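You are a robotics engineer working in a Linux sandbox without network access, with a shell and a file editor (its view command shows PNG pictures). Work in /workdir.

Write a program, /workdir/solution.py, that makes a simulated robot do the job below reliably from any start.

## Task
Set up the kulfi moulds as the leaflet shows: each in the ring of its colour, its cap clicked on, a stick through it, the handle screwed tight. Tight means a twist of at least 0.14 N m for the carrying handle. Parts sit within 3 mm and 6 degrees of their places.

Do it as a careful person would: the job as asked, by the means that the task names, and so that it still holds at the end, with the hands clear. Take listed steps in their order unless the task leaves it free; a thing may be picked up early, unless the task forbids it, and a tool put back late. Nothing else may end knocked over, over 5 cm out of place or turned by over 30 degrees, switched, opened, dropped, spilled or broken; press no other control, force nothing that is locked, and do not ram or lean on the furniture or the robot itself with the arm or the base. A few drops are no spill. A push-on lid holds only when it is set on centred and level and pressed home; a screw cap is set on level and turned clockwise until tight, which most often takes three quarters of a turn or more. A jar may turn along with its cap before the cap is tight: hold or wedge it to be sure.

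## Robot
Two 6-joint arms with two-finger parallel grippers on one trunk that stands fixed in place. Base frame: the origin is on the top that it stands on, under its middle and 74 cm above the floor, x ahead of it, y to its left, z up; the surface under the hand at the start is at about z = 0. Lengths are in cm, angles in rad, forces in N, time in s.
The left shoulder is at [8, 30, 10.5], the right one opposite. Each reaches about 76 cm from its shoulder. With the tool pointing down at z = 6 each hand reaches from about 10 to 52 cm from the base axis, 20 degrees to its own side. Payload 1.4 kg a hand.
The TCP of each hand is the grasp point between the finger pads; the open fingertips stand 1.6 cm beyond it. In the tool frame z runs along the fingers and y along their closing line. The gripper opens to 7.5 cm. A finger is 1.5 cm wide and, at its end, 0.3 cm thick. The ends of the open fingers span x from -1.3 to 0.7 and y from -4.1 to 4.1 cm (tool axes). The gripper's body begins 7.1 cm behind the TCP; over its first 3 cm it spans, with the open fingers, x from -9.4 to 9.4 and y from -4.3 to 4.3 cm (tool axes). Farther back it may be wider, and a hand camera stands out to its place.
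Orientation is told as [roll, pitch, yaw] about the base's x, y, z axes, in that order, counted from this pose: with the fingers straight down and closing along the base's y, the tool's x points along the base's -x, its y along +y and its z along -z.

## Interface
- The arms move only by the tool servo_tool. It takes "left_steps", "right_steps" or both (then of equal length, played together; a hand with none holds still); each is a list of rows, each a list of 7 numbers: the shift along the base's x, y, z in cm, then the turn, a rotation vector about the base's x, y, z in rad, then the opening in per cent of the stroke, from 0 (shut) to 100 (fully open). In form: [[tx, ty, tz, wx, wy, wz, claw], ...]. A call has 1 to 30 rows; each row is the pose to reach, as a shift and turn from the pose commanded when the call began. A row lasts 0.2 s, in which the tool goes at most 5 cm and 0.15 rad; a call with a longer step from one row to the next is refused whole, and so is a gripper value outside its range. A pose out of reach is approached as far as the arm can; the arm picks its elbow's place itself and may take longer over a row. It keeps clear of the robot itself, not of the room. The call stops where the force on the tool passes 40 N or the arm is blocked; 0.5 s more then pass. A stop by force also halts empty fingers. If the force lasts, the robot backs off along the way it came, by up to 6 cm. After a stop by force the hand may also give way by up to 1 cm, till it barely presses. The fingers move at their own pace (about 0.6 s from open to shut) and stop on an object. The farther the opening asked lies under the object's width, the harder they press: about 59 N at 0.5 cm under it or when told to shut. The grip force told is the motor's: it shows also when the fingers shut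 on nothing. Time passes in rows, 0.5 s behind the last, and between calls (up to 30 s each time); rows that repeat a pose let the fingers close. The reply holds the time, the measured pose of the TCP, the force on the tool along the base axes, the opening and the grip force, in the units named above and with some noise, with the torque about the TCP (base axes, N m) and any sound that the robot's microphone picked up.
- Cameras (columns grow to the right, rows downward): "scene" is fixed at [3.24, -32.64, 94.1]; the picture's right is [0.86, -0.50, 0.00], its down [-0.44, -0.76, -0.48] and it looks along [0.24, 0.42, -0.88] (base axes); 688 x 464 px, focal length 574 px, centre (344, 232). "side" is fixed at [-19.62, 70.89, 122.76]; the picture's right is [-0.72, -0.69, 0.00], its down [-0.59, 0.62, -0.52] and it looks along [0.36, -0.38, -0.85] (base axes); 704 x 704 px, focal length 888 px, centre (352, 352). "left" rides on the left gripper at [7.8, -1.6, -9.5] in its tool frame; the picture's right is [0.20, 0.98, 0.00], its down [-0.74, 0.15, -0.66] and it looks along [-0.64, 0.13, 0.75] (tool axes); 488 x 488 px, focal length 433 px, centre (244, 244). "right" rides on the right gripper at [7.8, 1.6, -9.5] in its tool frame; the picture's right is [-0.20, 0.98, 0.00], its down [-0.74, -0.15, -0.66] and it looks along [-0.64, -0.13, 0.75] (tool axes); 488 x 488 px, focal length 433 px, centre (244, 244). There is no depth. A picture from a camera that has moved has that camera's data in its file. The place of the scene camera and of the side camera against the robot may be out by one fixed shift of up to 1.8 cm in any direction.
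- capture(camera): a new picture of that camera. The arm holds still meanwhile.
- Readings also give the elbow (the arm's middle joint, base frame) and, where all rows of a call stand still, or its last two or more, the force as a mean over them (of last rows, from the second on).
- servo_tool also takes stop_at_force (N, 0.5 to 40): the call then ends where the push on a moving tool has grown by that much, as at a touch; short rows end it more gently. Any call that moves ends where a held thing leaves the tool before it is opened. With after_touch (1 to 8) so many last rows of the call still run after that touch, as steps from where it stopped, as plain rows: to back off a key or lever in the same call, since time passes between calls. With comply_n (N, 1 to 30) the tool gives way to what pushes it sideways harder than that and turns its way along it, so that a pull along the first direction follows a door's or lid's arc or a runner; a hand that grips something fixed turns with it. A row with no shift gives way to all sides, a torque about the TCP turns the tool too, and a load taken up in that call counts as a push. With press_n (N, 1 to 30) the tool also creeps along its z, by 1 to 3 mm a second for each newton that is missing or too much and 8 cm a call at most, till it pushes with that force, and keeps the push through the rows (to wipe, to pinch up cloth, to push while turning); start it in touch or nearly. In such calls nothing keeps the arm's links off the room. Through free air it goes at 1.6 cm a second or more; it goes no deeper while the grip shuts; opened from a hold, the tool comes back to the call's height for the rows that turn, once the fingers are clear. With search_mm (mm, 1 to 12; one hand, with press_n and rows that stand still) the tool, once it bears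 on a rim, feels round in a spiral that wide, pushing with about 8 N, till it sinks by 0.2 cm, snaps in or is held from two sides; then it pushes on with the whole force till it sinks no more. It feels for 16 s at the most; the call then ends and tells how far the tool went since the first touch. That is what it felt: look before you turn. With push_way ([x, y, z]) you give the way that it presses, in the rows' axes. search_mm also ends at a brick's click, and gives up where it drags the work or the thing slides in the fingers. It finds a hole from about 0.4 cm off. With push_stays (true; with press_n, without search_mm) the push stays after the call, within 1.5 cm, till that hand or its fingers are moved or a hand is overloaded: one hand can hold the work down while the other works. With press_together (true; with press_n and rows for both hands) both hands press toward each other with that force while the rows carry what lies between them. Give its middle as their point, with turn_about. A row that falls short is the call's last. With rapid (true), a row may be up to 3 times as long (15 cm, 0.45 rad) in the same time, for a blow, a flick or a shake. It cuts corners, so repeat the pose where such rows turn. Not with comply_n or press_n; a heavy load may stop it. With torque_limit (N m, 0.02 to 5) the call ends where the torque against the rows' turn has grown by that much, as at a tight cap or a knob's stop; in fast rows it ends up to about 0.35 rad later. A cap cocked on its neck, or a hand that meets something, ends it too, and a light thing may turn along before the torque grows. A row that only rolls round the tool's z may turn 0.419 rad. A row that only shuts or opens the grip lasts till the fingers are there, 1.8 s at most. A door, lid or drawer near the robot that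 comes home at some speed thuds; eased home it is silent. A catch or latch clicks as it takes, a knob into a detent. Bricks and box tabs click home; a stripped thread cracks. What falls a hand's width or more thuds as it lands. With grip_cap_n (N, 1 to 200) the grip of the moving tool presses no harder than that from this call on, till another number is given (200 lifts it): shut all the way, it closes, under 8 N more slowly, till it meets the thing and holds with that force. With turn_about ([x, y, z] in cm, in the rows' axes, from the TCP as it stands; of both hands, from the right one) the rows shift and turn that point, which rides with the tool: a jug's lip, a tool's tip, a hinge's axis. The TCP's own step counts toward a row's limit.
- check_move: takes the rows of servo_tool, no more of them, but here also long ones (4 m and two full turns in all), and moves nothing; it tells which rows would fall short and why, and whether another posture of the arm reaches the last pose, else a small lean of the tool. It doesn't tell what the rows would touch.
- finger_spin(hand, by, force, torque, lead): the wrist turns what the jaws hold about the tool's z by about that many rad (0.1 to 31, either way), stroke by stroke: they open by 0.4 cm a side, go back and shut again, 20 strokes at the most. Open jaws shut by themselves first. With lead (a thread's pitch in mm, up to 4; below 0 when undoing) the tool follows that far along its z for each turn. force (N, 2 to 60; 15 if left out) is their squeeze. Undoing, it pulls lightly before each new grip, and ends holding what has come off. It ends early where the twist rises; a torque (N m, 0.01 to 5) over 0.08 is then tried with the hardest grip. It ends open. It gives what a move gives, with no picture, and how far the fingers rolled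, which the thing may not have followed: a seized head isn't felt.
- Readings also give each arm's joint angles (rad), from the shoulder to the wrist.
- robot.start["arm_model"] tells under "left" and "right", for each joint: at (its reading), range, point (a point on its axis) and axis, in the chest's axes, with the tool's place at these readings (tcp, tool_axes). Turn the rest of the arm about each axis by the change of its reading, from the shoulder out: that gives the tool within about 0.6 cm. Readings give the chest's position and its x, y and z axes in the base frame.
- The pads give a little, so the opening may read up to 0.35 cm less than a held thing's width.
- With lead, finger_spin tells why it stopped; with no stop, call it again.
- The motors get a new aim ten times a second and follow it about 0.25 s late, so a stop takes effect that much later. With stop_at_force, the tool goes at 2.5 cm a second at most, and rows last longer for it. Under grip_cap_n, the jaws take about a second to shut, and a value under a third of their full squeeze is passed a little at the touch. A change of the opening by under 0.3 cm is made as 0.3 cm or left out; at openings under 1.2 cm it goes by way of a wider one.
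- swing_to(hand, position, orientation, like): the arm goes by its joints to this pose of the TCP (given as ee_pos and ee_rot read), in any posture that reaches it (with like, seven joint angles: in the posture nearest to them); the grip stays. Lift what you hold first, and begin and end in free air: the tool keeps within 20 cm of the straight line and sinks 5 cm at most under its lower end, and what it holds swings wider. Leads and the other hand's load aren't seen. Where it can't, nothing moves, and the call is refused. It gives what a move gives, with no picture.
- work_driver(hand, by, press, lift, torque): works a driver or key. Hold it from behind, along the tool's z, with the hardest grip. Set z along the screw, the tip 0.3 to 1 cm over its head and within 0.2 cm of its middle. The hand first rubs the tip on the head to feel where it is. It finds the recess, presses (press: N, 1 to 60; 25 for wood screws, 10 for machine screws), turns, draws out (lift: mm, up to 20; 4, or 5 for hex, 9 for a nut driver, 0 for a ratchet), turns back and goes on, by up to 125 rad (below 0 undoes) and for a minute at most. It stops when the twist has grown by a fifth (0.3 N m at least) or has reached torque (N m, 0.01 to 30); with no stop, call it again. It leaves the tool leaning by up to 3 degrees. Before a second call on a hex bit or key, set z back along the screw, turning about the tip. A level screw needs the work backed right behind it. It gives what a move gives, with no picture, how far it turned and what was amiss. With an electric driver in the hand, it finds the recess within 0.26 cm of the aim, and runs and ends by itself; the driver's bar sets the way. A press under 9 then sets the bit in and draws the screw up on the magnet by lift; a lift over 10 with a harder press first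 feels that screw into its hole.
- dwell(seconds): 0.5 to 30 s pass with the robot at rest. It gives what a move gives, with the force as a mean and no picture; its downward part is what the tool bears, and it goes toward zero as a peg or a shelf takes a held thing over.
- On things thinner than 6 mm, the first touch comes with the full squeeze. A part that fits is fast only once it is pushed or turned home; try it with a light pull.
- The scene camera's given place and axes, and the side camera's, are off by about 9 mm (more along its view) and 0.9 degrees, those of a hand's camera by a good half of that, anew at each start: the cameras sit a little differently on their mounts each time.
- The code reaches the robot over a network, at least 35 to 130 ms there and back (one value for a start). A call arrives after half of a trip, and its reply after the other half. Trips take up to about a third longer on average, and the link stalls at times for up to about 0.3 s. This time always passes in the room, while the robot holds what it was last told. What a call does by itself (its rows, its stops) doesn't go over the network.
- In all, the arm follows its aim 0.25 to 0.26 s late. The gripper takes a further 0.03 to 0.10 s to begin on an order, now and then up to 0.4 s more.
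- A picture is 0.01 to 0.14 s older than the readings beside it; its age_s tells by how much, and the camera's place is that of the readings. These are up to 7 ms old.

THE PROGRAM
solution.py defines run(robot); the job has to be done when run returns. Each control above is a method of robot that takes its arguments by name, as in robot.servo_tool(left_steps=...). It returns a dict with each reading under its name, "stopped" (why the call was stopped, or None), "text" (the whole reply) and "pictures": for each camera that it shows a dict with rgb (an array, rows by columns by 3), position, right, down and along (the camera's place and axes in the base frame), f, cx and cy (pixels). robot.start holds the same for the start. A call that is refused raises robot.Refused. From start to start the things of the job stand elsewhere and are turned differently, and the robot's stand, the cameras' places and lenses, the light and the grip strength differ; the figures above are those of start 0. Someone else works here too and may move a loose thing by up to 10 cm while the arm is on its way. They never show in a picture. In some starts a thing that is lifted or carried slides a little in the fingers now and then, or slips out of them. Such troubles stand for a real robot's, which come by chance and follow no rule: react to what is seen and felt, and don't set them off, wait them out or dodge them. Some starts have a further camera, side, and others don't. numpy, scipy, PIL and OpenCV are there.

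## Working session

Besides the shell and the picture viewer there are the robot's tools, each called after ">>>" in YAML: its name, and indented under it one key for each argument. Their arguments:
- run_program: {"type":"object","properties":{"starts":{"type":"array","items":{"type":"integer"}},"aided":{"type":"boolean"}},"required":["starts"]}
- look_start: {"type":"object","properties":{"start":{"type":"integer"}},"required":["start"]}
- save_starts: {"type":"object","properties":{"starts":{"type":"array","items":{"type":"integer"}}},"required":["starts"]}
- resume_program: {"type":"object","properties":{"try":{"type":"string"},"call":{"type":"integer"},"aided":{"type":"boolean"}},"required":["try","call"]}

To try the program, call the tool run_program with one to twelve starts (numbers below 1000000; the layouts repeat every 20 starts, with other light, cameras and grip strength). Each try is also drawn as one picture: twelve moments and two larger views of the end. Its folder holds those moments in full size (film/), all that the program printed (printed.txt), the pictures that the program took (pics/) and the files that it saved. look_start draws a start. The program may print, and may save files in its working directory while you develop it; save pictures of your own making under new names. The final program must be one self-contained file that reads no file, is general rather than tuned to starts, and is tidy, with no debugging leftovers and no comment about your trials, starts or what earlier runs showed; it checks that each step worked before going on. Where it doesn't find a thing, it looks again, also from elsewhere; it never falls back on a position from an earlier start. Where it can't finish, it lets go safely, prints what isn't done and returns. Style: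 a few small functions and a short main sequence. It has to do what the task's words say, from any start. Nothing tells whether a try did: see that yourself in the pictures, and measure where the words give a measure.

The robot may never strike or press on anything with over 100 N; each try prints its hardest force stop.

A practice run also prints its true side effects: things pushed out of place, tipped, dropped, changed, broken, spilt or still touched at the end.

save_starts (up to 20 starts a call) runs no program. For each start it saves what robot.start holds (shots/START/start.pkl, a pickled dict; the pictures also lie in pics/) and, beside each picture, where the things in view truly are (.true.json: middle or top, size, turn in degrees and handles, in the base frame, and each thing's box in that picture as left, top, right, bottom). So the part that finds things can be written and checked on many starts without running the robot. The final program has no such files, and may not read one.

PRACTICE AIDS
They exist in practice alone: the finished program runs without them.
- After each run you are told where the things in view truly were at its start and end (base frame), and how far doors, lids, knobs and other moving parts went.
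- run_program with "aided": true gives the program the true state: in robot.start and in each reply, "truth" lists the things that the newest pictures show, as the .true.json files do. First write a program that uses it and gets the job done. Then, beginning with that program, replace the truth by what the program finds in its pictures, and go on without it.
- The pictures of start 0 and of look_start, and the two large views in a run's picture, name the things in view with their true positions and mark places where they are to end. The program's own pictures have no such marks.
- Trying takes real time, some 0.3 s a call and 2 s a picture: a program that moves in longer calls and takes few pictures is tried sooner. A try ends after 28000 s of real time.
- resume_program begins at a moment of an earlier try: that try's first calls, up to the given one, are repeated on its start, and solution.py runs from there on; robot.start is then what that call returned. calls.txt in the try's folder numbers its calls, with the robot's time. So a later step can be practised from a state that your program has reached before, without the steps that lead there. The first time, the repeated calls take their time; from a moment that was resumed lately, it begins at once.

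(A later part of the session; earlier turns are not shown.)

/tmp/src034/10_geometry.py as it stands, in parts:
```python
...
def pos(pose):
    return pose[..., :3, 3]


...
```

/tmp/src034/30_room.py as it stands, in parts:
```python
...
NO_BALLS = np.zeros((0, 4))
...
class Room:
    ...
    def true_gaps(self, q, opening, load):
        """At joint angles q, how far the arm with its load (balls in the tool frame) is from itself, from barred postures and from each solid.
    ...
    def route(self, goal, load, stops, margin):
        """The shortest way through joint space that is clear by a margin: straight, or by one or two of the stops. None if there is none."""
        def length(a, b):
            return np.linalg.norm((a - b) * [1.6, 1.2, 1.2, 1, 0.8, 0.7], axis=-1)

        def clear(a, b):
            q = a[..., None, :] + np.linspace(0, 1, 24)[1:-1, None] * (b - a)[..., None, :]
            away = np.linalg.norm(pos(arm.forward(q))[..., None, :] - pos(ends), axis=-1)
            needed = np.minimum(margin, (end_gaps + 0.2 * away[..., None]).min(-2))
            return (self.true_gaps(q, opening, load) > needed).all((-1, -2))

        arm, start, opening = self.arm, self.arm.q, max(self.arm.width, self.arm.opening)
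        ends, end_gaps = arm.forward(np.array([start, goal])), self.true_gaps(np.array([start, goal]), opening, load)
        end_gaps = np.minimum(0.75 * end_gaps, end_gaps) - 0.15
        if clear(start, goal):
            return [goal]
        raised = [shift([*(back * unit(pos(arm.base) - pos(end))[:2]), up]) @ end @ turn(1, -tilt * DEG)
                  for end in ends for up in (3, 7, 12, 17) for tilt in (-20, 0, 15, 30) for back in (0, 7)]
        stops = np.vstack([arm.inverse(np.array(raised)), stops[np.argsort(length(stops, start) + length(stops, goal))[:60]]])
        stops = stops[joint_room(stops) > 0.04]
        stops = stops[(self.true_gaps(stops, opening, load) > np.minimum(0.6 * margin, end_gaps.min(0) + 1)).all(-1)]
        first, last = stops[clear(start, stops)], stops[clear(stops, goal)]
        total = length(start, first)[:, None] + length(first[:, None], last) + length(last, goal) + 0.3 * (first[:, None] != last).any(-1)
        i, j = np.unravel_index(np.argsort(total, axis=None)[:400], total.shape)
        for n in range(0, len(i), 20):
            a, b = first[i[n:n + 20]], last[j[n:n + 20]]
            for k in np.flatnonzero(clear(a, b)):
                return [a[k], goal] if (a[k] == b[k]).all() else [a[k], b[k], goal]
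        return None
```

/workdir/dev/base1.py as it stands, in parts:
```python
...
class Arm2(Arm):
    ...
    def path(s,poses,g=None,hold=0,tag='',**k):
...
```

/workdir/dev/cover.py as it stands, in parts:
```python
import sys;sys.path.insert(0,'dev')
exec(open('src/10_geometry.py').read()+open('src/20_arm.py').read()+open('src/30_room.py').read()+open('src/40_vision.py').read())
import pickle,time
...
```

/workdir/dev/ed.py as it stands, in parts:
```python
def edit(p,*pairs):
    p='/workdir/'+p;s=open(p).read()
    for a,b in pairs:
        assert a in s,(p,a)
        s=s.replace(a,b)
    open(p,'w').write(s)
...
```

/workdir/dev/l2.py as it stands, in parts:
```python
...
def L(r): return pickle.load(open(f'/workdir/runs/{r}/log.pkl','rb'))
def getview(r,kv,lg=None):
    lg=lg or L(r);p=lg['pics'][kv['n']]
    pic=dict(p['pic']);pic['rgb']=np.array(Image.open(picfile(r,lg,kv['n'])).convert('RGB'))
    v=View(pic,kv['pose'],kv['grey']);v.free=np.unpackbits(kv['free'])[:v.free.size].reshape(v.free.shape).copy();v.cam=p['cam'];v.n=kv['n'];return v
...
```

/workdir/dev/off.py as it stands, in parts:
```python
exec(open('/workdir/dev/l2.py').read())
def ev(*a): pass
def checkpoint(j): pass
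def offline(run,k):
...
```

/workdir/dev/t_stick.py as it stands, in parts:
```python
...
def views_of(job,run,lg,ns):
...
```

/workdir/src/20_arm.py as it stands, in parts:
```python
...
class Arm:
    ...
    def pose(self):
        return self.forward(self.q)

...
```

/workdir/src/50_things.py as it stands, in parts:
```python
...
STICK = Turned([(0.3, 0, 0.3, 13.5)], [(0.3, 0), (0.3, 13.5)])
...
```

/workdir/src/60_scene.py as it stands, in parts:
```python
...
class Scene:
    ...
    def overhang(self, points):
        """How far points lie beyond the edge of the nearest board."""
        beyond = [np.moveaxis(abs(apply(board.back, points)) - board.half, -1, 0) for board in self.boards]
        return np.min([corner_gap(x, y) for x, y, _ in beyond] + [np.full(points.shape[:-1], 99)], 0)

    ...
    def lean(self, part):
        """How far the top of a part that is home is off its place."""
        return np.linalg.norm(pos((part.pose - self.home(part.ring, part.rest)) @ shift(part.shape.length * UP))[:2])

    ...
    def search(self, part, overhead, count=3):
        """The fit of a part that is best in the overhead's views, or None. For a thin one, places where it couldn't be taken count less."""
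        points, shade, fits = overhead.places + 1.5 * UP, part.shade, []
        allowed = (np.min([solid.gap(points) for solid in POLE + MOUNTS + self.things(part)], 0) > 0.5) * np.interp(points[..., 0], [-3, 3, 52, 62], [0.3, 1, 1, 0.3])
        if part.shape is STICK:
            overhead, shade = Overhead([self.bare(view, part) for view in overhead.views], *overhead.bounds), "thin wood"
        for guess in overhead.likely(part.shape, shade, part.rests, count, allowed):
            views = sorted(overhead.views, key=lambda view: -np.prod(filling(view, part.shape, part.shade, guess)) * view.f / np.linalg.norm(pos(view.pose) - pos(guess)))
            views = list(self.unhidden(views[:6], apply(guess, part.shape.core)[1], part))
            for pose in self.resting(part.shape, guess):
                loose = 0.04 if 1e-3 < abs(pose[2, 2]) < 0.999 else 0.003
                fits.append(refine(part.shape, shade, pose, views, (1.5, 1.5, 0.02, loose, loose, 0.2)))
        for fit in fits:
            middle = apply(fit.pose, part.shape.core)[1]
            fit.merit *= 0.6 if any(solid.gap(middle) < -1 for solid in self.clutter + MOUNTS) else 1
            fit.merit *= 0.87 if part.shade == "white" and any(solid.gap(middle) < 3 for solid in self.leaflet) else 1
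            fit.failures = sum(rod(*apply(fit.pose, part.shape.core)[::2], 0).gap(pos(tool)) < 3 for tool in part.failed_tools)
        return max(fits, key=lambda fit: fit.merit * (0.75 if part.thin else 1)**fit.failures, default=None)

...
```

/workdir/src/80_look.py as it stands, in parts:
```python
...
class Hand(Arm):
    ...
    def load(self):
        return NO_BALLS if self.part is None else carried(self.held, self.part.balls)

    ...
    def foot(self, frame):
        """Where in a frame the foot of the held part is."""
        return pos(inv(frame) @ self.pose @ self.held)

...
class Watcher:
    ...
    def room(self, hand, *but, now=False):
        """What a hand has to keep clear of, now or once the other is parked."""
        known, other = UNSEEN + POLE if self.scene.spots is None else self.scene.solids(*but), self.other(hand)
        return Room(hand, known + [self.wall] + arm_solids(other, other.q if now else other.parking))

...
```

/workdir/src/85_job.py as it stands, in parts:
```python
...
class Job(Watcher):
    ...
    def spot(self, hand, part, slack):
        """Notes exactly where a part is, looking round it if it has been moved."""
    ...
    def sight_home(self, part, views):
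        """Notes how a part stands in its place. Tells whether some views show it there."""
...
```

```bash
cd /workdir; cat > /tmp/e2.py <<'E'
exec(open('/workdir/dev/ed.py').read())
edit('src/60_scene.py',("(0.75 if part.thin else 1)**fit.failures","(0.75 if part.shape is STICK else 1)**fit.failures"),("For a thin one, places","For a stick, places"))
edit('src/30_room.py',("for back in (0, 7)]","for back in (-5, 0, 7)]"))
E
python3 /tmp/e2.py; cat > dev/t_b.py <<'E'
import sys;sys.argv=['x']
exec(open('/workdir/dev/t_stick.py').read())
def state_before(run,call):
    S=pickle.load(open(f'/workdir/runs/{run}/states.pkl','rb'));return max(k for k,s in enumerate(S) if s['call']<=call)
def respot(run,n,pick,slack=0.7,side=None):
    lg=L(run);job=offline(run,state_before(run,lg['pics'][n]['call']));part=pick(job.scene)
    m=[m for m in lg['marks'] if m['view'] and m['view']['n']==n and m.get('kind')][0]
    part.pose=m['guess'];v=views_of(job,run,lg,[n])[0];job.look=lambda h:v;t=time.process_time();sup=[]
    global look_closely
    lc=look_closely
    def f(*a):
        r=lc(*a);sup.append(round(r.support,2));return r
    look_closely=f
    try: job.spot(None,part,slack);print(run,n,part,pos(part.pose),part.pose[:3,2],'from',pos(m['guess']),sup,round(time.process_time()-t,1))
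    except Failed as e: print(run,n,e,sup,round(time.process_time()-t,1))
    look_closely=lc
for run,n in(('034_start98',74),('034_start98',100),('034_start98',121),('034_start93',82),('034_start93',101)): respot(run,n,lambda s:s.caps[2])
for n in(64,65,180): respot('034_start97',n,lambda s:s.handle)
for n in(102,139,206): respot('034_start81',n,lambda s:[x for x in s.sticks if not x.done][0],.3 if n!=139 else .7)
# route out of 93
S=pickle.load(open('/workdir/runs/034_start93/states.pkl','rb'));job=offline('034_start93',len(S)-1);h=job.hands[0];room=job.room(h,now=True)
print('gaps',room.true_gaps(h.q,h.width,NO_BALLS).round(1).min(),room.true_gaps(h.q,h.width,NO_BALLS).round(1)[:2],[room.route(h.parking,NO_BALLS,h.lookouts,m) is not None for m in(2.5,1.3)])
# lean
for run,ns,ring in(('034_start87',range(180,186),3),('034_start85',range(137,141),4),('034_start85',range(191,196),4)):
    lg=L(run);job=offline(run,state_before(run,lg['pics'][ns[0]]['call']));sc=job.scene
    ms=[m for m in lg['marks'] if m['view'] and m['view']['n'] in ns and m['shape']=='CAP']
    views=[getview(run,m['view'],lg) for m in ms]
    for v in views: v.free=views_of(job,run,lg,[v.n])[0].free
    t=time.process_time();print(run,[v.n for v in views],job.sight_home(sc.caps[ring],views),sc.lean(sc.caps[ring]),pos(sc.caps[ring].pose),sc.caps[ring].pose[:3,2],round(time.process_time()-t,1))
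    print('  others',[(job.sight_home(c,views),round(sc.lean(c),2)) for c in sc.caps])
E
sed -i 's/^def ev(\*a): pass/def ev(*a): pass/' dev/off.py; python3 dev/t_b.py
```

```text
Traceback (most recent call last):
  File "/workdir/dev/t_b.py", line 17, in <module>
    for run,n in(('034_start98',74),('034_start98',100),('034_start98',121),('034_start93',82),('034_start93',101)): respot(run,n,lambda s:s.caps[2])
                                                                                                                     ~~~~~~^^^^^^^^^^^^^^^^^^^^^^^^^^
  File "/workdir/dev/t_b.py", line 14, in respot
    try: job.spot(None,part,slack);print(run,n,part,pos(part.pose),part.pose[:3,2],'from',pos(m['guess']),sup,round(time.process_time()-t,1))
         ~~~~~~~~^^^^^^^^^^^^^^^^^
  File "/workdir/src/85_job.py", line 33, in spot
    for guess in self.guesses(view, part):
                 ~~~~~~~~~~~~^^^^^^^^^^^^
  File "/workdir/src/85_job.py", line 24, in guesses
    fit = self.scene.search(part, Overhead([view], part.middle - 16, part.middle + 16))
  File "/workdir/src/60_scene.py", line 234, in search
    for pose in self.resting(part.shape, guess):
                ~~~~~~~~~~~~^^^^^^^^^^^^^^^^^^^
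  File "/workdir/src/60_scene.py", line 210, in resting
    beyond, slope = self.overhang(foot), self.overhang(foot + rim).clip(-0.7) @ rim
                    ~~~~~~~~~~~~~^^^^^^
  File "/workdir/src/60_scene.py", line 123, in overhang
    return np.min([corner_gap(x, y) for x, y, _ in beyond] + [np.full(points.shape[:-1], 99)], 0)
           ~~~~~~^^^^^^^^^^^^^^^^^^^^^^^^^^^^^^^^^^^^^^^^^^^^^^^^^^^^^^^^^^^^^^^^^^^^^^^^^^^^^^^^
    return _wrapreduction(a, np.minimum, 'min', axis, None, out,
                          keepdims=keepdims, initial=initial, where=where)
    return ufunc.reduce(obj, axis, dtype, out, **passkwargs)
           ~~~~~~~~~~~~^^^^^^^^^^^^^^^^^^^^^^^^^^^^^^^^^^^^^
ValueError: setting an array element with a sequence. The requested array has an inhomogeneous shape after 1 dimensions. The detected shape was (3,) + inhomogeneous part.
```

```bash
cd /workdir && wc -l src/* && cat src/60_scene.py
```

```text
   154 src/10_geometry.py
   157 src/20_arm.py
   128 src/30_room.py
   261 src/40_vision.py
    79 src/45_eyes.py
   144 src/50_things.py
   289 src/60_scene.py
   142 src/70_plan.py
   273 src/80_look.py
   562 src/85_job.py
    19 src/90_main.py
  2208 total


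# ---------------------------------------------------------------- the parts and the scene

def grip_poses(heights, tilts, depth=0.0, skews=(0,)):
    """Tool poses in a part's frame: the point of its axis at each height lies by depth beyond the TCP."""
    return np.array([shift(height * UP) @ hand_pose(0, tilt * DEG) @ shift([0.2, 0, -depth]) @ turn(2, skew * DEG)
                     for height, tilt, skew in grid(heights, tilts, skews)])


def either_way(*tilts):
    return np.r_[tilts, np.negative(tilts)]


def axis_balls(*balls):
    return np.array([[0, 0, height, radius] for height, radius in balls], float)


class Part:
    """A loose part. Its pose has its foot for origin and its axis for z.

    shape, top: all of it, and what shows once it is home. rests: how it may lie about. balls: the room it takes in the hand.
    Heights of its foot: entry, where it meets its seat; seat, where the hand lets go; rest, where it ends.
    It is lined up by gap over its entry, to within play, up to so many tries; a thin part takes both hands' cameras for that.
    It is best held by a hand that leans by best_tilt, and pressed home by one that leans by no more than most_tilt.
    """

    lift, opening, thin, tight, most_tilt, tries = 5.5, FULL_OPENING, False, True, 180, 3

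    def __init__(self, shade, ring=None):
        self.shade, self.ring = shade, ring
        self.pose, self.done, self.failed_tools = None, False, ()

    def __str__(self):
        return type(self).__name__.lower() if self.ring is None else f"{COLOURS[self.ring]} {type(self).__name__.lower()}"

    @property
    def lying(self):
        return self.pose[2, 2] < 0.6

    @property
    def middle(self):
        return pos(self.pose @ shift(self.shape.length / 2 * UP))

    def grips(self, goal):
        """The grips that serve to take it to a goal on the table, or home if there is none."""
        if self.lying and goal is not None and goal[2, 2] < 0.6:
            return self.turning_grips
        return self.lying_grips if self.lying else self.standing_grips

    @property
    def shown(self):
        return self.top if self.done else self.shape

    def approach(self, tools):
        """From where the open hand comes in to these poses."""
        return 5 * unit(UP - tools[..., :3, 1] * tools[..., 2:3, 1])


class Mould(Part):
    shape, top = MOULD, Turned([(1.8, 4.7, 2.19, 7.67), (2.19, 7.67, 2.19, 8.8)], [(2.19, 8.8), (2.045, 8.8)])
    rests = leaning(0, 0.45) + leaning(83, 1.6, 18) + leaning(28, 0.8, 45)
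    balls = axis_balls((1, 1.4), (3, 1.6), (5, 1.9), (7.3, 2.4))
    standing_grips = grip_poses([7.5], [5, 15, 25, 35, 45, -15, -30])
    lying_grips = grip_poses([7.2], either_way(48, 55, 62, 70, 83, 96, 110, 124), 0.2)
    turning_grips = grip_poses([7.2, 4.6], either_way(70, 83, 96, 110), 0.2)
    widths, force, best_tilt = (3.2, 4.7), 15, 22
    entry, seat, rest, gap, play = 5.0, 0.7, 0.7, 0.8, 0.3


class Cap(Part):
    shape = top = CAP
    rests = leaning(0, 0.45)
    balls = np.c_[circle(1.6, 0.6, 6)[0], np.full(6, 1.0)]
    standing_grips = lying_grips = turning_grips = grip_poses([0.62], [0, 7, 14, 20, 30, 40, 50, -12], 1.15)
    widths, force, best_tilt, most_tilt, opening = (4.6, 5.3), 40, 10, 20, 7.0
    entry, seat, rest, gap, play = 9.5, 8.7, 8.7, 1.6, 0.15


class Stick(Part):
    shape, top = STICK, Turned([(0.3, 9.7, 0.3, 13.5)], [(0.3, 13.5)])
    rests = leaning(90, 0.3, 5)[:36] + leaning(90, 1.2, 5)[:36]
    balls = axis_balls(*[(height, 0.4) for height in np.arange(0.3, 13.5, 1.6)])
    standing_grips = np.concatenate([grip_poses([height], [tilt], 0.6) for height, tilt in [(6.9, 22), (6.4, 30), (5.7, 38), (5.3, 46), (5.2, 54)]])
    lying_grips = grip_poses([4.5], either_way(48, 55, 62, 76, 90), 1.3)
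    turning_grips = grip_poses([6.7], either_way(76, 90), 1.3)
    widths, force, best_tilt, opening, lift, thin = (0.25, 0.9), 40, 25, 3.0, 5.3, True
    entry, seat, rest, gap, play, tries = 10.6, 7.6, 1.1, 0.7, 0.12, 1

    @property
    def shown(self):
        return super().shown if self.done or self.lying else STICK_IN_HOLDER

    def approach(self, tools):
        return super().approach(tools) if self.lying else -4.5 * tools[..., :3, 2]


class Handle(Part):
    shape = top = HANDLE
    rests = leaning(87, 1.4, 8)
    balls = axis_balls((0.8, 1.2), (3, 0.5), (5, 0.5), (7, 0.5), (9, 0.6), (11, 1.8))
    standing_grips = lying_grips = grip_poses([10.95], [52, 58, 64, 70], 0.7)
    turning_grips = np.concatenate([grip_poses([height], either_way(76, 90, 104), depth, (-18, 0, 18)) for height, depth in [(5, 1.1), (7.5, 1.1), (10.95, 1)]])
    widths, force, best_tilt, opening, thin, tight = (0.45, 3.4), 50, 58, 5.5, True, False
    entry, seat, rest, gap, play = 6.6, 5.9, 5.35, 0.7, 0.1


TABLE = Solid(shift([30, 0, -10.5]), (200, 200, 10))     # floors count half a centimetre low, so that fingertips may reach them


class Scene:
    """Where everything is, as far as it is known."""

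    def __init__(self):
        self.moulds, self.caps = ([kind(shade, ring) for ring, shade in enumerate(COLOURS)] for kind in (Mould, Cap))
        self.sticks, self.handle = [Stick("wood") for _ in COLOURS], Handle("white")
        self.parts = self.moulds + self.caps + self.sticks + [self.handle]
        self.stand, self.boards, self.leaflet, self.holder, self.clutter, self.spots = None, [], [], [], [], None

    def overhang(self, points):
        """How far points lie beyond the edge of the nearest board."""
        beyond = [np.moveaxis(abs(apply(board.back, points)) - board.half, -1, 0) for board in self.boards]
        return np.min([corner_gap(x, y) for x, y, _ in beyond] + [np.full(points.shape[:-1], 99)], 0)

    def floor(self, points):
        return 0.9 * (self.overhang(points) < 0)

    def things(self, *but):
        """The solids that stand on the table."""
        stand = [] if self.stand is None else [Solid(self.stand @ shift(2.5 * UP), (0, 0, 2.5), 10), Solid(self.stand @ shift(5.8 * UP), (0, 0, 0.8), 1)]
        return self.leaflet + self.holder + stand + [solid for part in self.parts if part.pose is not None and part not in but for solid in part.shape.solids(part.pose)]

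    def solids(self, *but):
        return [TABLE] + POLE + self.boards + self.clutter + self.things(*but)

    def stacks(self, part):
        """The solids that the rings may hold by the time that a part is taken home."""
        kinds = [] if part.done else {Cap: [Mould, Cap], Handle: [Mould, Cap, Stick]}.get(type(part), [])
        return [solid for ring in range(len(COLOURS)) for kind in kinds for solid in kind.top.solids(self.home(ring, kind.rest))]

    def stack(self, part):
        """The part, and the parts under it in its ring."""
        column = [] if part.ring is None or not (part.done or part.thin) else [self.moulds[part.ring], self.caps[part.ring]]
        return [part] + column[:self.parts.index(part) // len(COLOURS)]

    def move_stand(self, pose):
        for part in self.parts:
            if part.done:
                part.pose = level(pose) @ inv(self.stand) @ part.pose
        self.stand = level(pose)

    def note_home(self, part):
        part.done, part.pose = True, self.seat(part) @ shift(part.rest * UP)

    def under(self, part):
        return {Cap: self.moulds, Stick: self.caps}[type(part)][part.ring] if isinstance(part, (Cap, Stick)) else None

    def seat(self, part):
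        """The frame, at table height, on whose axis a part belongs."""
        under = self.under(part)
        return under.pose @ shift(-under.rest * UP) if under else self.home(part.ring, 0)

    def home(self, ring, height):
        return shift(pos(self.stand @ shift(height * UP + (0 if ring is None else RING_PLACES[ring]))))

    def lean(self, part):
        """How far the top of a part that is home is off its place."""
        return np.linalg.norm(pos((part.pose - self.home(part.ring, part.rest)) @ shift(part.shape.length * UP))[:2])

    @property
    def free_rings(self):
        return set(range(len(COLOURS))) - {stick.ring for stick in self.sticks if stick.done}

    @property
    def tops(self):
        """The heights and radii at which each ring's colour shows from above."""
        return [[(5, 0, 2.8), (10, 0, 2.5) if cap.done else (9.5, 0, 2.2)] if mould.done else [(5, 1.8, 2.8)] for mould, cap in zip(self.moulds, self.caps)]

    def fit_stand(self, view, guess, slack=(1.5, 1.5, 2.5, 0.07, 0.07, 0.1)):
        """The stand, with the parts that it has got, in one view, from a guess that is right to about half a centimetre."""
        seated = [part for part in self.moulds + self.caps + self.sticks if part.done]
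        tips = [pos(inv(self.stand) @ part.pose @ shift(part.shape.length * UP)) for part in seated]
        places = [*RING_PLACES, (0, 0, 0)] + [(x, y, part.rest) for part, (x, y, _) in zip(seated, tips)]
        scale = view.f / np.linalg.norm(pos(guess) - pos(view.pose))
        rough = Fit(Group([RING_EDGE] * 6 + [PLATE] + [part.top.silhouette for part in seated], places), guess,
                    [view.tinted(*HUES)], slack, np.round(scale * np.array([0.7, 0.6, 0.45]) + 1))
        shape = Group([RING] * 6 + [PLATE] + [part.top for part in seated], places)
        return max((Fit(shape, guess, [view], slack, (5, 4, 3, 3, 2, 2, 2), start=start) for start in (rough.x, None)), key=lambda fit: fit.support)

    def unhidden(self, views, point, *but):
        """The views without the things that stand in front of a point."""
        solids = [solid for solid in self.things(*but) if solid.corners[:, 2].max() > point[2] - 1.5]
        for view in views:
            eye = pos(view.pose)
            sight = np.linspace(eye, point, 30)
            yield view.without([solid.corners for solid in solids
                                if np.linalg.norm((pos(solid.pose) - eye)[:2]) < np.linalg.norm((point - eye)[:2]) + 1 and solid.gap(sight).min() < 7])

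    def bare(self, view, stick):
        """The view without other things and the boards' edges, which look much like a lying stick."""
        rims = [apply(board.pose, np.array([[1, 1, 1], [-1, 1, 1], [-1, -1, 1], [1, -1, 1], [1, 1, 1]]) * board.half) for board in self.boards]
        edges = [rod(a, b, 0.6) for rim in rims for a, b in zip(rim, rim[1:])]
        return view.without([solid.corners for solid in edges]).without([solid.corners for solid in self.clutter + self.things(stick)], 12)

    def resting(self, shape, guess):
        """The poses near a guess in which a shape may rest on the table or the boards."""
        if guess[2, 2] > 0.6 and shape in (MOULD, CAP):
            foot, radius = pos(guess @ shift(0.6 * shape.length * UP)) * [1, 1, 0], shape.cones[0, 0]
            rim = circle(radius, 0, 24)[0]
            beyond, slope = self.overhang(foot), self.overhang(foot + rim).clip(-0.7) @ rim
            poses = [shift(foot + z * UP) for z, able in ((0.9, beyond < 0.7), (0, beyond > radius - 0.7)) if able]
            if shape is CAP and 0.4 - radius < beyond < radius + 0.3:
                poses += [standing(foot + z * UP, unit(UP + rise * unit(slope))) for z, rise in ((0.6, 0.22), (0.9, 0.36))]
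            return poses + ([guess] if guess[2, 2] < 0.99 else [])
        ends, poses = apply(guess, np.outer([0.05, 0.93], shape.length * UP)) * [1, 1, 0], []
        for pair in (ends, ends[::-1])[:1 + (shape is HANDLE)]:
            floors = np.maximum(self.floor(pair), self.floor(pair.mean(0)[None]) * (shape is STICK))
            foot, head = pair + np.outer(floors + [shape.cones[0, 0], shape.cones[:, 2].max()], UP)
            poses.append(standing(foot - 0.05 * shape.length * unit(head - foot), unit(head - foot)))
        return poses

    def lying_at(self, spot, shape):
        return [self.resting(shape, spot @ lying @ shift(-shape.length / 2 * UP))[0] for lying in leaning(90, 0, 45)]

    def search(self, part, overhead, count=3):
        """The fit of a part that is best in the overhead's views, or None. For a stick, places where it couldn't be taken count less."""
        points, shade, fits = overhead.places + 1.5 * UP, part.shade, []
        allowed = (np.min([solid.gap(points) for solid in POLE + MOUNTS + self.things(part)], 0) > 0.5) * np.interp(points[..., 0], [-3, 3, 52, 62], [0.3, 1, 1, 0.3])
        if part.shape is STICK:
            overhead, shade = Overhead([self.bare(view, part) for view in overhead.views], *overhead.bounds), "thin wood"
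        for guess in overhead.likely(part.shape, shade, part.rests, count, allowed):
            views = sorted(overhead.views, key=lambda view: -np.prod(filling(view, part.shape, part.shade, guess)) * view.f / np.linalg.norm(pos(view.pose) - pos(guess)))
            views = list(self.unhidden(views[:6], apply(guess, part.shape.core)[1], part))
            for pose in self.resting(part.shape, guess):
                loose = 0.04 if 1e-3 < abs(pose[2, 2]) < 0.999 else 0.003
                fits.append(refine(part.shape, shade, pose, views, (1.5, 1.5, 0.02, loose, loose, 0.2)))
        for fit in fits:
            middle = apply(fit.pose, part.shape.core)[1]
            fit.merit *= 0.6 if any(solid.gap(middle) < -1 for solid in self.clutter + MOUNTS) else 1
            fit.merit *= 0.87 if part.shade == "white" and any(solid.gap(middle) < 3 for solid in self.leaflet) else 1
            fit.failures = sum(rod(*apply(fit.pose, part.shape.core)[::2], 0).gap(pos(tool)) < 3 for tool in part.failed_tools)
        return max(fits, key=lambda fit: fit.merit * (0.75 if part.shape is STICK else 1)**fit.failures, default=None)

    def map_fixtures(self, overhead):
        """Finds the boards, the leaflet, the sticks in their holder, and whatever else takes up room."""
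        def fitted(shape, shade, guess):
            return Fit(shape, guess, [view.tinted(shade) for view in overhead.views], (1, 1, 0.005, 1e-4, 1e-4, 0.05), (10, 7, 5, 4)).pose

        self.boards = [Solid(fitted(BOARD, "wood", guess), (*BOARD.half, 0.4)) for guess in overhead.likely(BOARD, "wood", headings(4, 12), 2)]
        beyond = overhead.places[..., 0] > pos(self.stand)[0] + 12
        for guess in overhead.likely(LEAFLET, "white", headings(4, 16), 1, beyond):
            edge = fitted(LEAFLET, "table", guess) @ shift([-LEAFLET.half[0], 0, 0])
            self.leaflet = [Solid(edge @ turn(1, LEAFLET_LEAN) @ shift([1, 0, 15]), (1, LEAFLET.half[1], 16)), Solid(edge @ shift([11, 0, 1]), (10, LEAFLET.half[1], 1))]
        self.map_holder(overhead)
        self.map_clutter(overhead)

    def map_holder(self, overhead):
        """Finds the holder by the sticks that may still stand in it, and notes those that do."""
        places = {stick: place for stick, place in zip(self.sticks, HOLDER_PLACES) if not stick.done and (stick.pose is None or not stick.lying)}
        shafts, away = Group([SHAFT] * len(places), list(places.values())), np.linalg.norm(overhead.places - pos(self.stand), axis=-1)
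        allowed = (away > 12) * (np.linalg.norm(overhead.places - pos(self.holder[0].pose), axis=-1) < 12 if self.holder else self.floor(overhead.places) > 0)
        for guess in overhead.likely(shafts, "upright", headings(3, 15), 1, allowed):
            fit = Fit(shafts, guess, overhead.views, (0.5, 0.5, 0.005, 1e-4, 1e-4, 0.05), (4, 3, 3, 2), 1.5)
            poses = {stick: shift(pos(fit.pose @ shift(place))) for stick, place in places.items()}
            there = [stick for stick in poses if not self.holder or any(Fit(SHAFT, poses[stick] @ lean, overhead.views, (0.3, 0.3, 0.01, 0.02, 0.02, 0.01), (4, 3, 2, 2), 1).support > 0.55
                                                                        for lean in [np.eye(4), *IN_HOLE])]
            if there:
                self.holder = [Solid(fit.pose @ shift(2.2 * UP), (4, 7.5, 2.2))]
            for stick in there:
                stick.pose = poses[stick]

    def map_clutter(self, overhead):
        table, wood = overhead.map("table", 0.5), overhead.map("wood", 0.5)
        seen, known = table[..., 1] > 0.1, np.min([solid.gap(overhead.places + 0.3 * UP) for solid in self.solids()[1:]], 0) < 1.5
        covered = cv2.morphologyEx((seen & ~known & (table[..., 0] < 0.3 * table[..., 1])).astype(np.uint8), cv2.MORPH_OPEN, np.ones((14, 14)))
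        count, labels = cv2.connectedComponents(covered)
        self.clutter = []
        for label in range(1, count):
            middle, size, angle = cv2.minAreaRect(overhead.places[labels == label][:, :2].astype(np.float32))
            pose, half = shift([*middle, 0]) @ turn(2, angle * DEG), np.divide(size, 2)
            self.clutter += [Solid(pose, (*half, 2.5)), Solid(pose, (*half + 1, 11), least=0.4)]
        bare = seen & (table[..., 0] + wood[..., 0] > 0.6 * table[..., 1])
        self.spots = overhead.places[::4, ::4][cv2.blur(bare.astype(np.float32), (14, 14))[::4, ::4] > 0.95]

    def free_spots(self, part):
        """Poses for a part to stand in, on level ground, and how much room each has."""
        floors = self.floor(self.spots[:, None] + circle(3.5, 0, 12)[0])
        spots = (self.spots + floors[:, :1] * UP)[np.ptp(floors, axis=1) == 0]
        return shift(spots), np.min([solid.gap(spots + 1.5 * UP) for solid in POLE + self.clutter + self.things(part)], 0)
```

```bash
cd /workdir && cat dev/t_b.py dev/t_clut.py dev/w2.py dev/xq.py mk.sh mkfinal.sh; cat dev/w3.py
```

```text
import sys;sys.argv=['x']
exec(open('/workdir/dev/t_stick.py').read())
def state_before(run,call):
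    S=pickle.load(open(f'/workdir/runs/{run}/states.pkl','rb'));return max(k for k,s in enumerate(S) if s['call']<=call)
def respot(run,n,pick,slack=0.7,side=None):
    lg=L(run);job=offline(run,state_before(run,lg['pics'][n]['call']));part=pick(job.scene)
    m=[m for m in lg['marks'] if m['view'] and m['view']['n']==n and m.get('kind')][0]
    part.pose=m['guess'];v=views_of(job,run,lg,[n])[0];job.look=lambda h:v;t=time.process_time();sup=[]
    global look_closely
    lc=look_closely
    def f(*a):
        r=lc(*a);sup.append(round(r.support,2));return r
    look_closely=f
    try: job.spot(None,part,slack);print(run,n,part,pos(part.pose),part.pose[:3,2],'from',pos(m['guess']),sup,round(time.process_time()-t,1))
    except Failed as e: print(run,n,e,sup,round(time.process_time()-t,1))
    look_closely=lc
for run,n in(('034_start98',74),('034_start98',100),('034_start98',121),('034_start93',82),('034_start93',101)): respot(run,n,lambda s:s.caps[2])
for n in(64,65,180): respot('034_start97',n,lambda s:s.handle)
for n in(102,139,206): respot('034_start81',n,lambda s:[x for x in s.sticks if not x.done][0],.3 if n!=139 else .7)
# route out of 93
S=pickle.load(open('/workdir/runs/034_start93/states.pkl','rb'));job=offline('034_start93',len(S)-1);h=job.hands[0];room=job.room(h,now=True)
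print('gaps',room.true_gaps(h.q,h.width,NO_BALLS).round(1).min(),room.true_gaps(h.q,h.width,NO_BALLS).round(1)[:2],[room.route(h.parking,NO_BALLS,h.lookouts,m) is not None for m in(2.5,1.3)])
# lean
for run,ns,ring in(('034_start87',range(180,186),3),('034_start85',range(137,141),4),('034_start85',range(191,196),4)):
    lg=L(run);job=offline(run,state_before(run,lg['pics'][ns[0]]['call']));sc=job.scene
    ms=[m for m in lg['marks'] if m['view'] and m['view']['n'] in ns and m['shape']=='CAP']
    views=[getview(run,m['view'],lg) for m in ms]
    for v in views: v.free=views_of(job,run,lg,[v.n])[0].free
    t=time.process_time();print(run,[v.n for v in views],job.sight_home(sc.caps[ring],views),sc.lean(sc.caps[ring]),pos(sc.caps[ring].pose),sc.caps[ring].pose[:3,2],round(time.process_time()-t,1))
    print('  others',[(job.sight_home(c,views),round(sc.lean(c),2)) for c in sc.caps])
import sys;A=sys.argv[1:];sys.argv=['x']
exec(open('/workdir/dev/off.py').read())
ims=[]
for run in A:
    lg=L(run);job=offline(run,0);sc=job.scene
    views=[getview(run,kv,lg) for kv in lg['views']['survey']];o=job.overhead(views)
    for p in sc.parts[:12]+[sc.handle]: p.pose=None
    sc.map_clutter(o)
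    t=o.map('table',.5);im=np.zeros(t.shape[:2]+(3,),np.uint8)
    im[...,1]=255*t[...,0]/(t[...,1]+1e-3);im[...,2]=255*(t[...,1]/1).clip(0,1);im[...,0]=200*(t[...,1]<.1)
    for s in sc.clutter[::2]:
        c=apply(s.pose,np.array([[1,1,0],[-1,1,0],[-1,-1,0],[1,-1,0]])*s.half);uv=((c[:,:2]-o.places[0,0,:2])/.5)[:,::-1]
        cv2.polylines(im,[uv.round().astype(np.int32)],True,(255,255,0),1)
    ims.append(np.array(label(Image.fromarray(cv2.resize(im[::-1,::-1],None,fx=2,fy=2)),run))[:288,:464])
while len(ims)%4: ims.append(0*ims[0])
Image.fromarray(np.vstack([np.hstack(ims[i:i+4]) for i in range(0,len(ims),4)])).save('/workdir/v/m.png')
_map=Scene.map_fixtures
def _m(s,o): VIEWS['survey']=[keepview(v) for v in o.views];_map(s,o)
Scene.map_fixtures=_m
_search=Scene.search
def _s(s,p,o,*a):
    f=_search(s,p,o,*a);ev('search',p,len(o.views),f and round(f.merit,2),f and err(placed(p,f.pose)));return f
Scene.search=_s
_cal=HandCamera.calibrate
def _c(s,*a):
    r=_cal(s,*a);ev('cal',s.arm.side,pos(r[0]),r[1].round(1),TRUTH.get('kulfi stand',{}).get('centre'));return r
HandCamera.calibrate=_c
def shapename(shape):
    for n,x in list(globals().items()):
        if x is shape: return n
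        if isinstance(x,type) and getattr(x,'top',None) is shape: return n+'.top'
    return '?'
def mark(kind,shape,shade,guess,v,slack,f):
    MARKS.append(dict(kind=kind,view=keepview(v),shape=shapename(shape),shade=shade,guess=guess,slack=slack,pose=f.pose,support=f.support,seen=f.seen,merit=getattr(f,'filled',0),uv=v.pixels(apply(f.pose,shape.outline(pos(inv(f.pose)@v.pose))[0])).astype(np.float32)))
    ev(kind,shapename(shape),shade,f'f{getattr(f,"filled",0):.2f} s{f.support:.2f} n{f.seen}',f.x[:3],(f.x[3:6]/DEG).round(1))
Fit.__init__=_fit
_lc=look_closely
def look_closely(shape,shade,guess,views,slack):
    f=_lc(shape,shade,guess,views,slack)
    for view in views: mark('fit',shape,shade,guess,view,slack,f)
    return f
_fs=Scene.fit_stand
def _f(s,view,guess,*a):
    f=_fs(s,view,guess,*a);seated=[p for p in s.moulds+s.caps+s.sticks if p.done]
    shape=Group([RING]*6+[PLATE]+[p.top for p in seated],[*RING_PLACES,(0,0,0)]+[RING_PLACES[p.ring]+p.rest*UP for p in seated])
    mark('fit',shape,'stand',guess,view,a,f);return f
Scene.fit_stand=_f
def wrap(cls,name,after=None):
    f=getattr(cls,name)
    def g(s,*a,**k):
        r=f(s,*a,**k);ev('.'+name,*(after(s,r,*a) if after else ()));return r
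    setattr(cls,name,g)
def tiltof(P): return round(np.arccos(min(1,abs(P[2,2])))/DEG)
wrap(Job,'take',lambda s,r,m,*a:(m.part,m.hand.side,'cost',round(m.cost,1),'tilt',tiltof(m.hand.pose),'w',m.hand.width,'held',pos(inv(m.hand.held))))
wrap(Job,'spot',lambda s,r,h,p,*a:(p,err(p)))
wrap(Job,'find_seat',lambda s,r,h,*a:(h.q,'tilt',tiltof(h.pose)))
wrap(Job,'let_go')
wrap(Job,'watch',lambda s,r,h,p,*a:(pos(s.other(h).pose@s.other(h).camera.mount)-p,))
wrap(Job,'straighten',lambda s,r,m:(m.part,))
wrap(Arm,'settle',lambda s,r,g,p=(0,0,0):(difference(g@shift(p),s.pose@shift(p))*[1,1,1,57,57,57],s.force))
def findstate(robot):
    import glob
    best=(9,);qs=[Arm(robot,side).q for side in('left','right')]
    for f in sorted(glob.glob('/workdir/runs/*/states.pkl'))[::-1][:40]:
        S=pickle.load(open(f,'rb'))
        for st in S:
            e=abs(st['time']-robot.start['time_s'])*.05+max(abs(q-d['q']).max() for q,d in zip(qs,st['hands']))
            if e<best[0]-1e-6: best=(e,S,st,f)
    ev('state',best[0],best[3],best[2]['time'],robot.start['time_s'])
    if best[0]>.15: raise RuntimeError('no state')
    return best[1:3]
def restore(robot):
    S,st=findstate(robot);C0[0]=st['call'];NOW[0]=st['time']
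    job=Job.__new__(Job);job.robot=robot;sc=job.scene=Scene();job.corrections=st['corr'];job.missed=[];job.setbacks=Counter()
    sc.stand,sc.spots=st['stand'],st['spots']
    if 'fixtures' in st: st['leaflet'],st['holder']=st['fixtures'][:2],st['fixtures'][2:]
    for n in('boards','leaflet','holder','clutter'): setattr(sc,n,[Solid(*x) for x in st[n]])
    for p,d in zip(sc.parts,st['parts']): vars(p).update(d)
    job.hands=[]
    for side,d,d0 in zip(('left','right'),st['hands'],S[0]['hands']):
        h=Hand.__new__(Hand);Arm.__init__(h,robot,side);c=h.camera=HandCamera.__new__(HandCamera);c.arm=h;c.mount,c.told,c.grey=d['mount'],d['told'],d['grey']
        h.base,h.offset,h.aim,h.opening,h.held,h.lookouts=d['base'],d['offset'],d['aim'],d['opening'],d['held'],d0['lookouts']
        h.part=None if d['part'] is None else sc.parts[d['part']];h.parking=PARKINGS[0]*[-1,1,1,1,1,1];job.hands.append(h)
    y=pos(S[0]['stand'])[1]+ELBOW_ROOM;job.wall=Solid(shift([30,y+10,0]),(200,10,200));job.hands[0].parking=PARKINGS[int(y<72)]
    return job
def report(job):
    st=TRUTH.get('kulfi stand');out=[]
    print(len(PICS),'pics',len(CALLS),'calls',round(NOW[0]),'s; not done:',[str(p) for p in job.scene.parts if not p.done])

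_nm=next_move
def next_move(job,parts):
    t=time.process_time();move=_nm(job,parts);move and ev('MOVE',len(STATES)-1,'call',STATES[-1]['call'],move.part,move.hand.side,round(move.cost,1),move.goal is not None and pos(move.goal),round(time.process_time()-t,1));return move
_fi=Failed.__init__
def _fail(s,*a): FAILS[0]+=1;ev('FAILED',*a);_fi(s,*a)
Failed.__init__=_fail


# ---------------------------------------------------------------- development harness
import pickle,time,os,traceback,io,sys,types
np.set_printoptions(precision=2,suppress=True,linewidth=200)
PICS=[];CALLS=[];MARKS=[];VIEWS={};TRUTH={};EVENTS=[]
def ev(*a):
    t=' '.join(str(x) for x in a);EVENTS.append(f"c{len(CALLS)+C0[0]} p{len(PICS)-1} t{NOW[0]:.0f} {t}")
NOW=[0];C0=[0];T0=[0];FAILS=[0];BUDGET=[2650,40]
class Proxy:
    def __init__(s,r): s._r=r;s.start=r.start;s.Refused=r.Refused;s.last=r.start;s.truth(r.start)
    def truth(s,o):
        for t in o.get('truth') or []:
            if 'stick' not in t['name']: TRUTH[t['name']]=dict(t,at=len(PICS))
        if o.get('truth'): TRUTH['sticks']=[t for t in o['truth'] if 'stick' in t['name']]
    def __getattr__(s,n):
        if n.startswith('__'): raise AttributeError(n)
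        def f(**k):
            if NOW[0]-T0[0]>BUDGET[0] or FAILS[0]>BUDGET[1]: raise KeyboardInterrupt('dev budget')
            o=getattr(s._r,n)(**k);CALLS.append((n,k,{a:b for a,b in o.items() if a!='pictures'}));NOW[0]=o.get('time_s',NOW[0])
            if n=='capture':
                p=o['pictures'][k['camera']];p['n']=len(PICS);s.truth(o)
                PICS.append(dict(cam=k['camera'],pic={a:b for a,b in p.items() if a!='rgb'},read={a:b for a,b in s.last.items() if a not in('pictures','truth','text','arm_model')},truth=o.get('truth'),call=len(CALLS)+C0[0]))
            else:
                s.last=o
                extra=[l for l in o['text'].split('\n') if l and not l.startswith(('left_','right_','chest','time_s','left joints','right joints'))]
                if extra or o['stopped']: ev('##',o['stopped'],extra)
            return o
        return f
def keepview(v):
    n=v.picture.get('n')
    return None if n is None else dict(n=n,pose=v.pose.copy(),grey=v.grey,free=np.packbits(v.free>.5))
_fit=Fit.__init__
def _logfit(s,shape,guess,views,*a,**k):
    _fit(s,shape,guess,views,*a,**k)
    if len(views)==1 and views[0].image.shape[2]==3 and 'n' in views[0].picture:
        v=views[0];name=[n for n,x in globals().items() if x is shape]
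        MARKS.append(dict(view=keepview(v),shape=name[0] if name else '?',guess=guess,pose=s.pose,support=s.support,seen=s.seen,uv=v.pixels(apply(s.pose,shape.outline(pos(inv(s.pose)@v.pose))[0])).astype(np.float32)))
Fit.__init__=_logfit
def dumpstate(job):
    sc=job.scene;so=lambda L:[(x.pose,x.half,x.radius,x.least) for x in L]
    return dict(stand=sc.stand,boards=so(sc.boards),leaflet=so(sc.leaflet),holder=so(sc.holder),clutter=so(sc.clutter),spots=sc.spots,parts=[dict(vars(p)) for p in sc.parts],corr=dict(job.corrections),
        hands=[dict(base=h.base,offset=h.offset,q=h.q,aim=h.aim,opening=h.opening,width=h.width,held=h.held,part=None if h.part is None else sc.parts.index(h.part),mount=h.camera.mount,told=h.camera.told,grey=h.camera.grey,lookouts=h.lookouts if not STATES else None) for h in job.hands],time=NOW[0],call=len(CALLS)+C0[0],npic=len(PICS))
STATES=[]
def checkpoint(job): STATES.append(dumpstate(job))
def save(): pickle.dump(STATES,open('states.pkl','wb'));pickle.dump(dict(pics=PICS,calls=CALLS,marks=MARKS,states=STATES,views=VIEWS),open('log.pkl','wb'));open('events.txt','w').write('\n'.join(EVENTS)+'\n')
def truename(p): return p.shade+{'Mould':' kulfi mould','Cap':' mould cap'}.get(type(p).__name__,'?')
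def err(p):
    t=TRUTH.get(truename(p))
    if p.pose is None: return 'NONE'
    return '' if not t else f"e{(p.middle-t['centre']).round(2)} {np.arccos(min(1,p.pose[2,2]))/DEG:.0f}/{t['tilt']:.0f}"
def run(robot):
    robot=Proxy(robot);T0[0]=robot.start['time_s'];t0=time.process_time()
    try: work(robot)
    except BaseException: ev(traceback.format_exc());print(traceback.format_exc()[-(500 if 'dev budget' not in traceback.format_exc() else 30):])
    finally: ev('cpu',round(time.process_time()-t0),'MB',__import__('resource').getrusage(0).ru_maxrss//1024);save()
#!/bin/bash
cd /workdir; cat src/[1-8]*.py dev/xq.py "$@" > solution.py
#!/bin/bash
cd /workdir; cat src/[1-9]*.py | grep -v -E '^\s*(ev|checkpoint)\(' > ${1:-solution.py}
def work(robot):
    if robot.start['time_s']>1: job=restore(robot)
    else: job=Job(robot)
    sc=job.scene
    try:
        if sc.spots is None: job.get_ready()
        if not any(p.done for p in sc.caps):
            if not any(p.done for p in sc.moulds): job.lay_out([cap for cap in sc.caps if hemmed_in(job,cap)])
            job.install(sc.moulds);job.lay_out([sc.handle])
        if not any(p.done for p in sc.sticks): job.install(sc.caps)
        job.install(sc.sticks);job.install([sc.handle])
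    except Failed as e: print('Stopped:',e)
    finally: checkpoint(job);job.finish();print(len(PICS),'pics',len(CALLS),'calls')
```

```bash
cd /workdir && python3 - <<'E'
import sys;sys.path.insert(0,'dev')
from ed import *
edit('src/60_scene.py',("beyond, slope = self.overhang(foot), self","beyond, slope = self.overhang(foot[None])[0], self"),
("""        covered = cv2.morphologyEx((seen & ~known & (table[..., 0] < 0.3 * table[..., 1])).astype(np.uint8), cv2.MORPH_OPEN, np.ones((14, 14)))
        count, labels = cv2.connectedComponents(covered)
""","""        surely, maybe = (cv2.morphologyEx((seen & ~known & (table[..., 0] < share * table[..., 1])).astype(np.uint8), cv2.MORPH_OPEN, np.ones((size, size)))
                         for share, size in ((0.3, 14), (0.55, 12)))
        count, labels = cv2.connectedComponents(surely | (maybe & cv2.dilate(surely, np.ones((33, 33)))))
"""))
E
sed -i 's/    sc.map_clutter(o)/    sc.clutter=[];sc.map_clutter(o)/' dev/t_clut.py
nproc; (timeout 100 python3 dev/t_b.py > /tmp/tb.txt 2>&1 &) ; timeout 60 python3 dev/t_clut.py 034_start80 034_start81 034_start82 034_start84 2>&1 | tail -5; cat /tmp/tb.txt; cat dev/dryall.sh
```

```text
2
#!/bin/bash
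# dryall.sh seed
cd /workdir; export OMP_NUM_THREADS=1 OPENBLAS_NUM_THREADS=1
f(){ for r in "$@"; do echo -n "$r:$((S?S*100+${r##*start}:0)) "; done; }; S=$1
python3 dev/dry.py $(f 029_start40 031_start41 029_start22 031_start43 031_start44 029_start45 031_start46 029_start27 ) > /tmp/da.txt 2>&1 &
python3 dev/dry.py $(f 031_start48 029_start49 031_start51 031_start52 029_start33 029_start55 031_start56 031_start57) > /tmp/db.txt 2>&1; wait; cat /tmp/da.txt /tmp/db.txt
```

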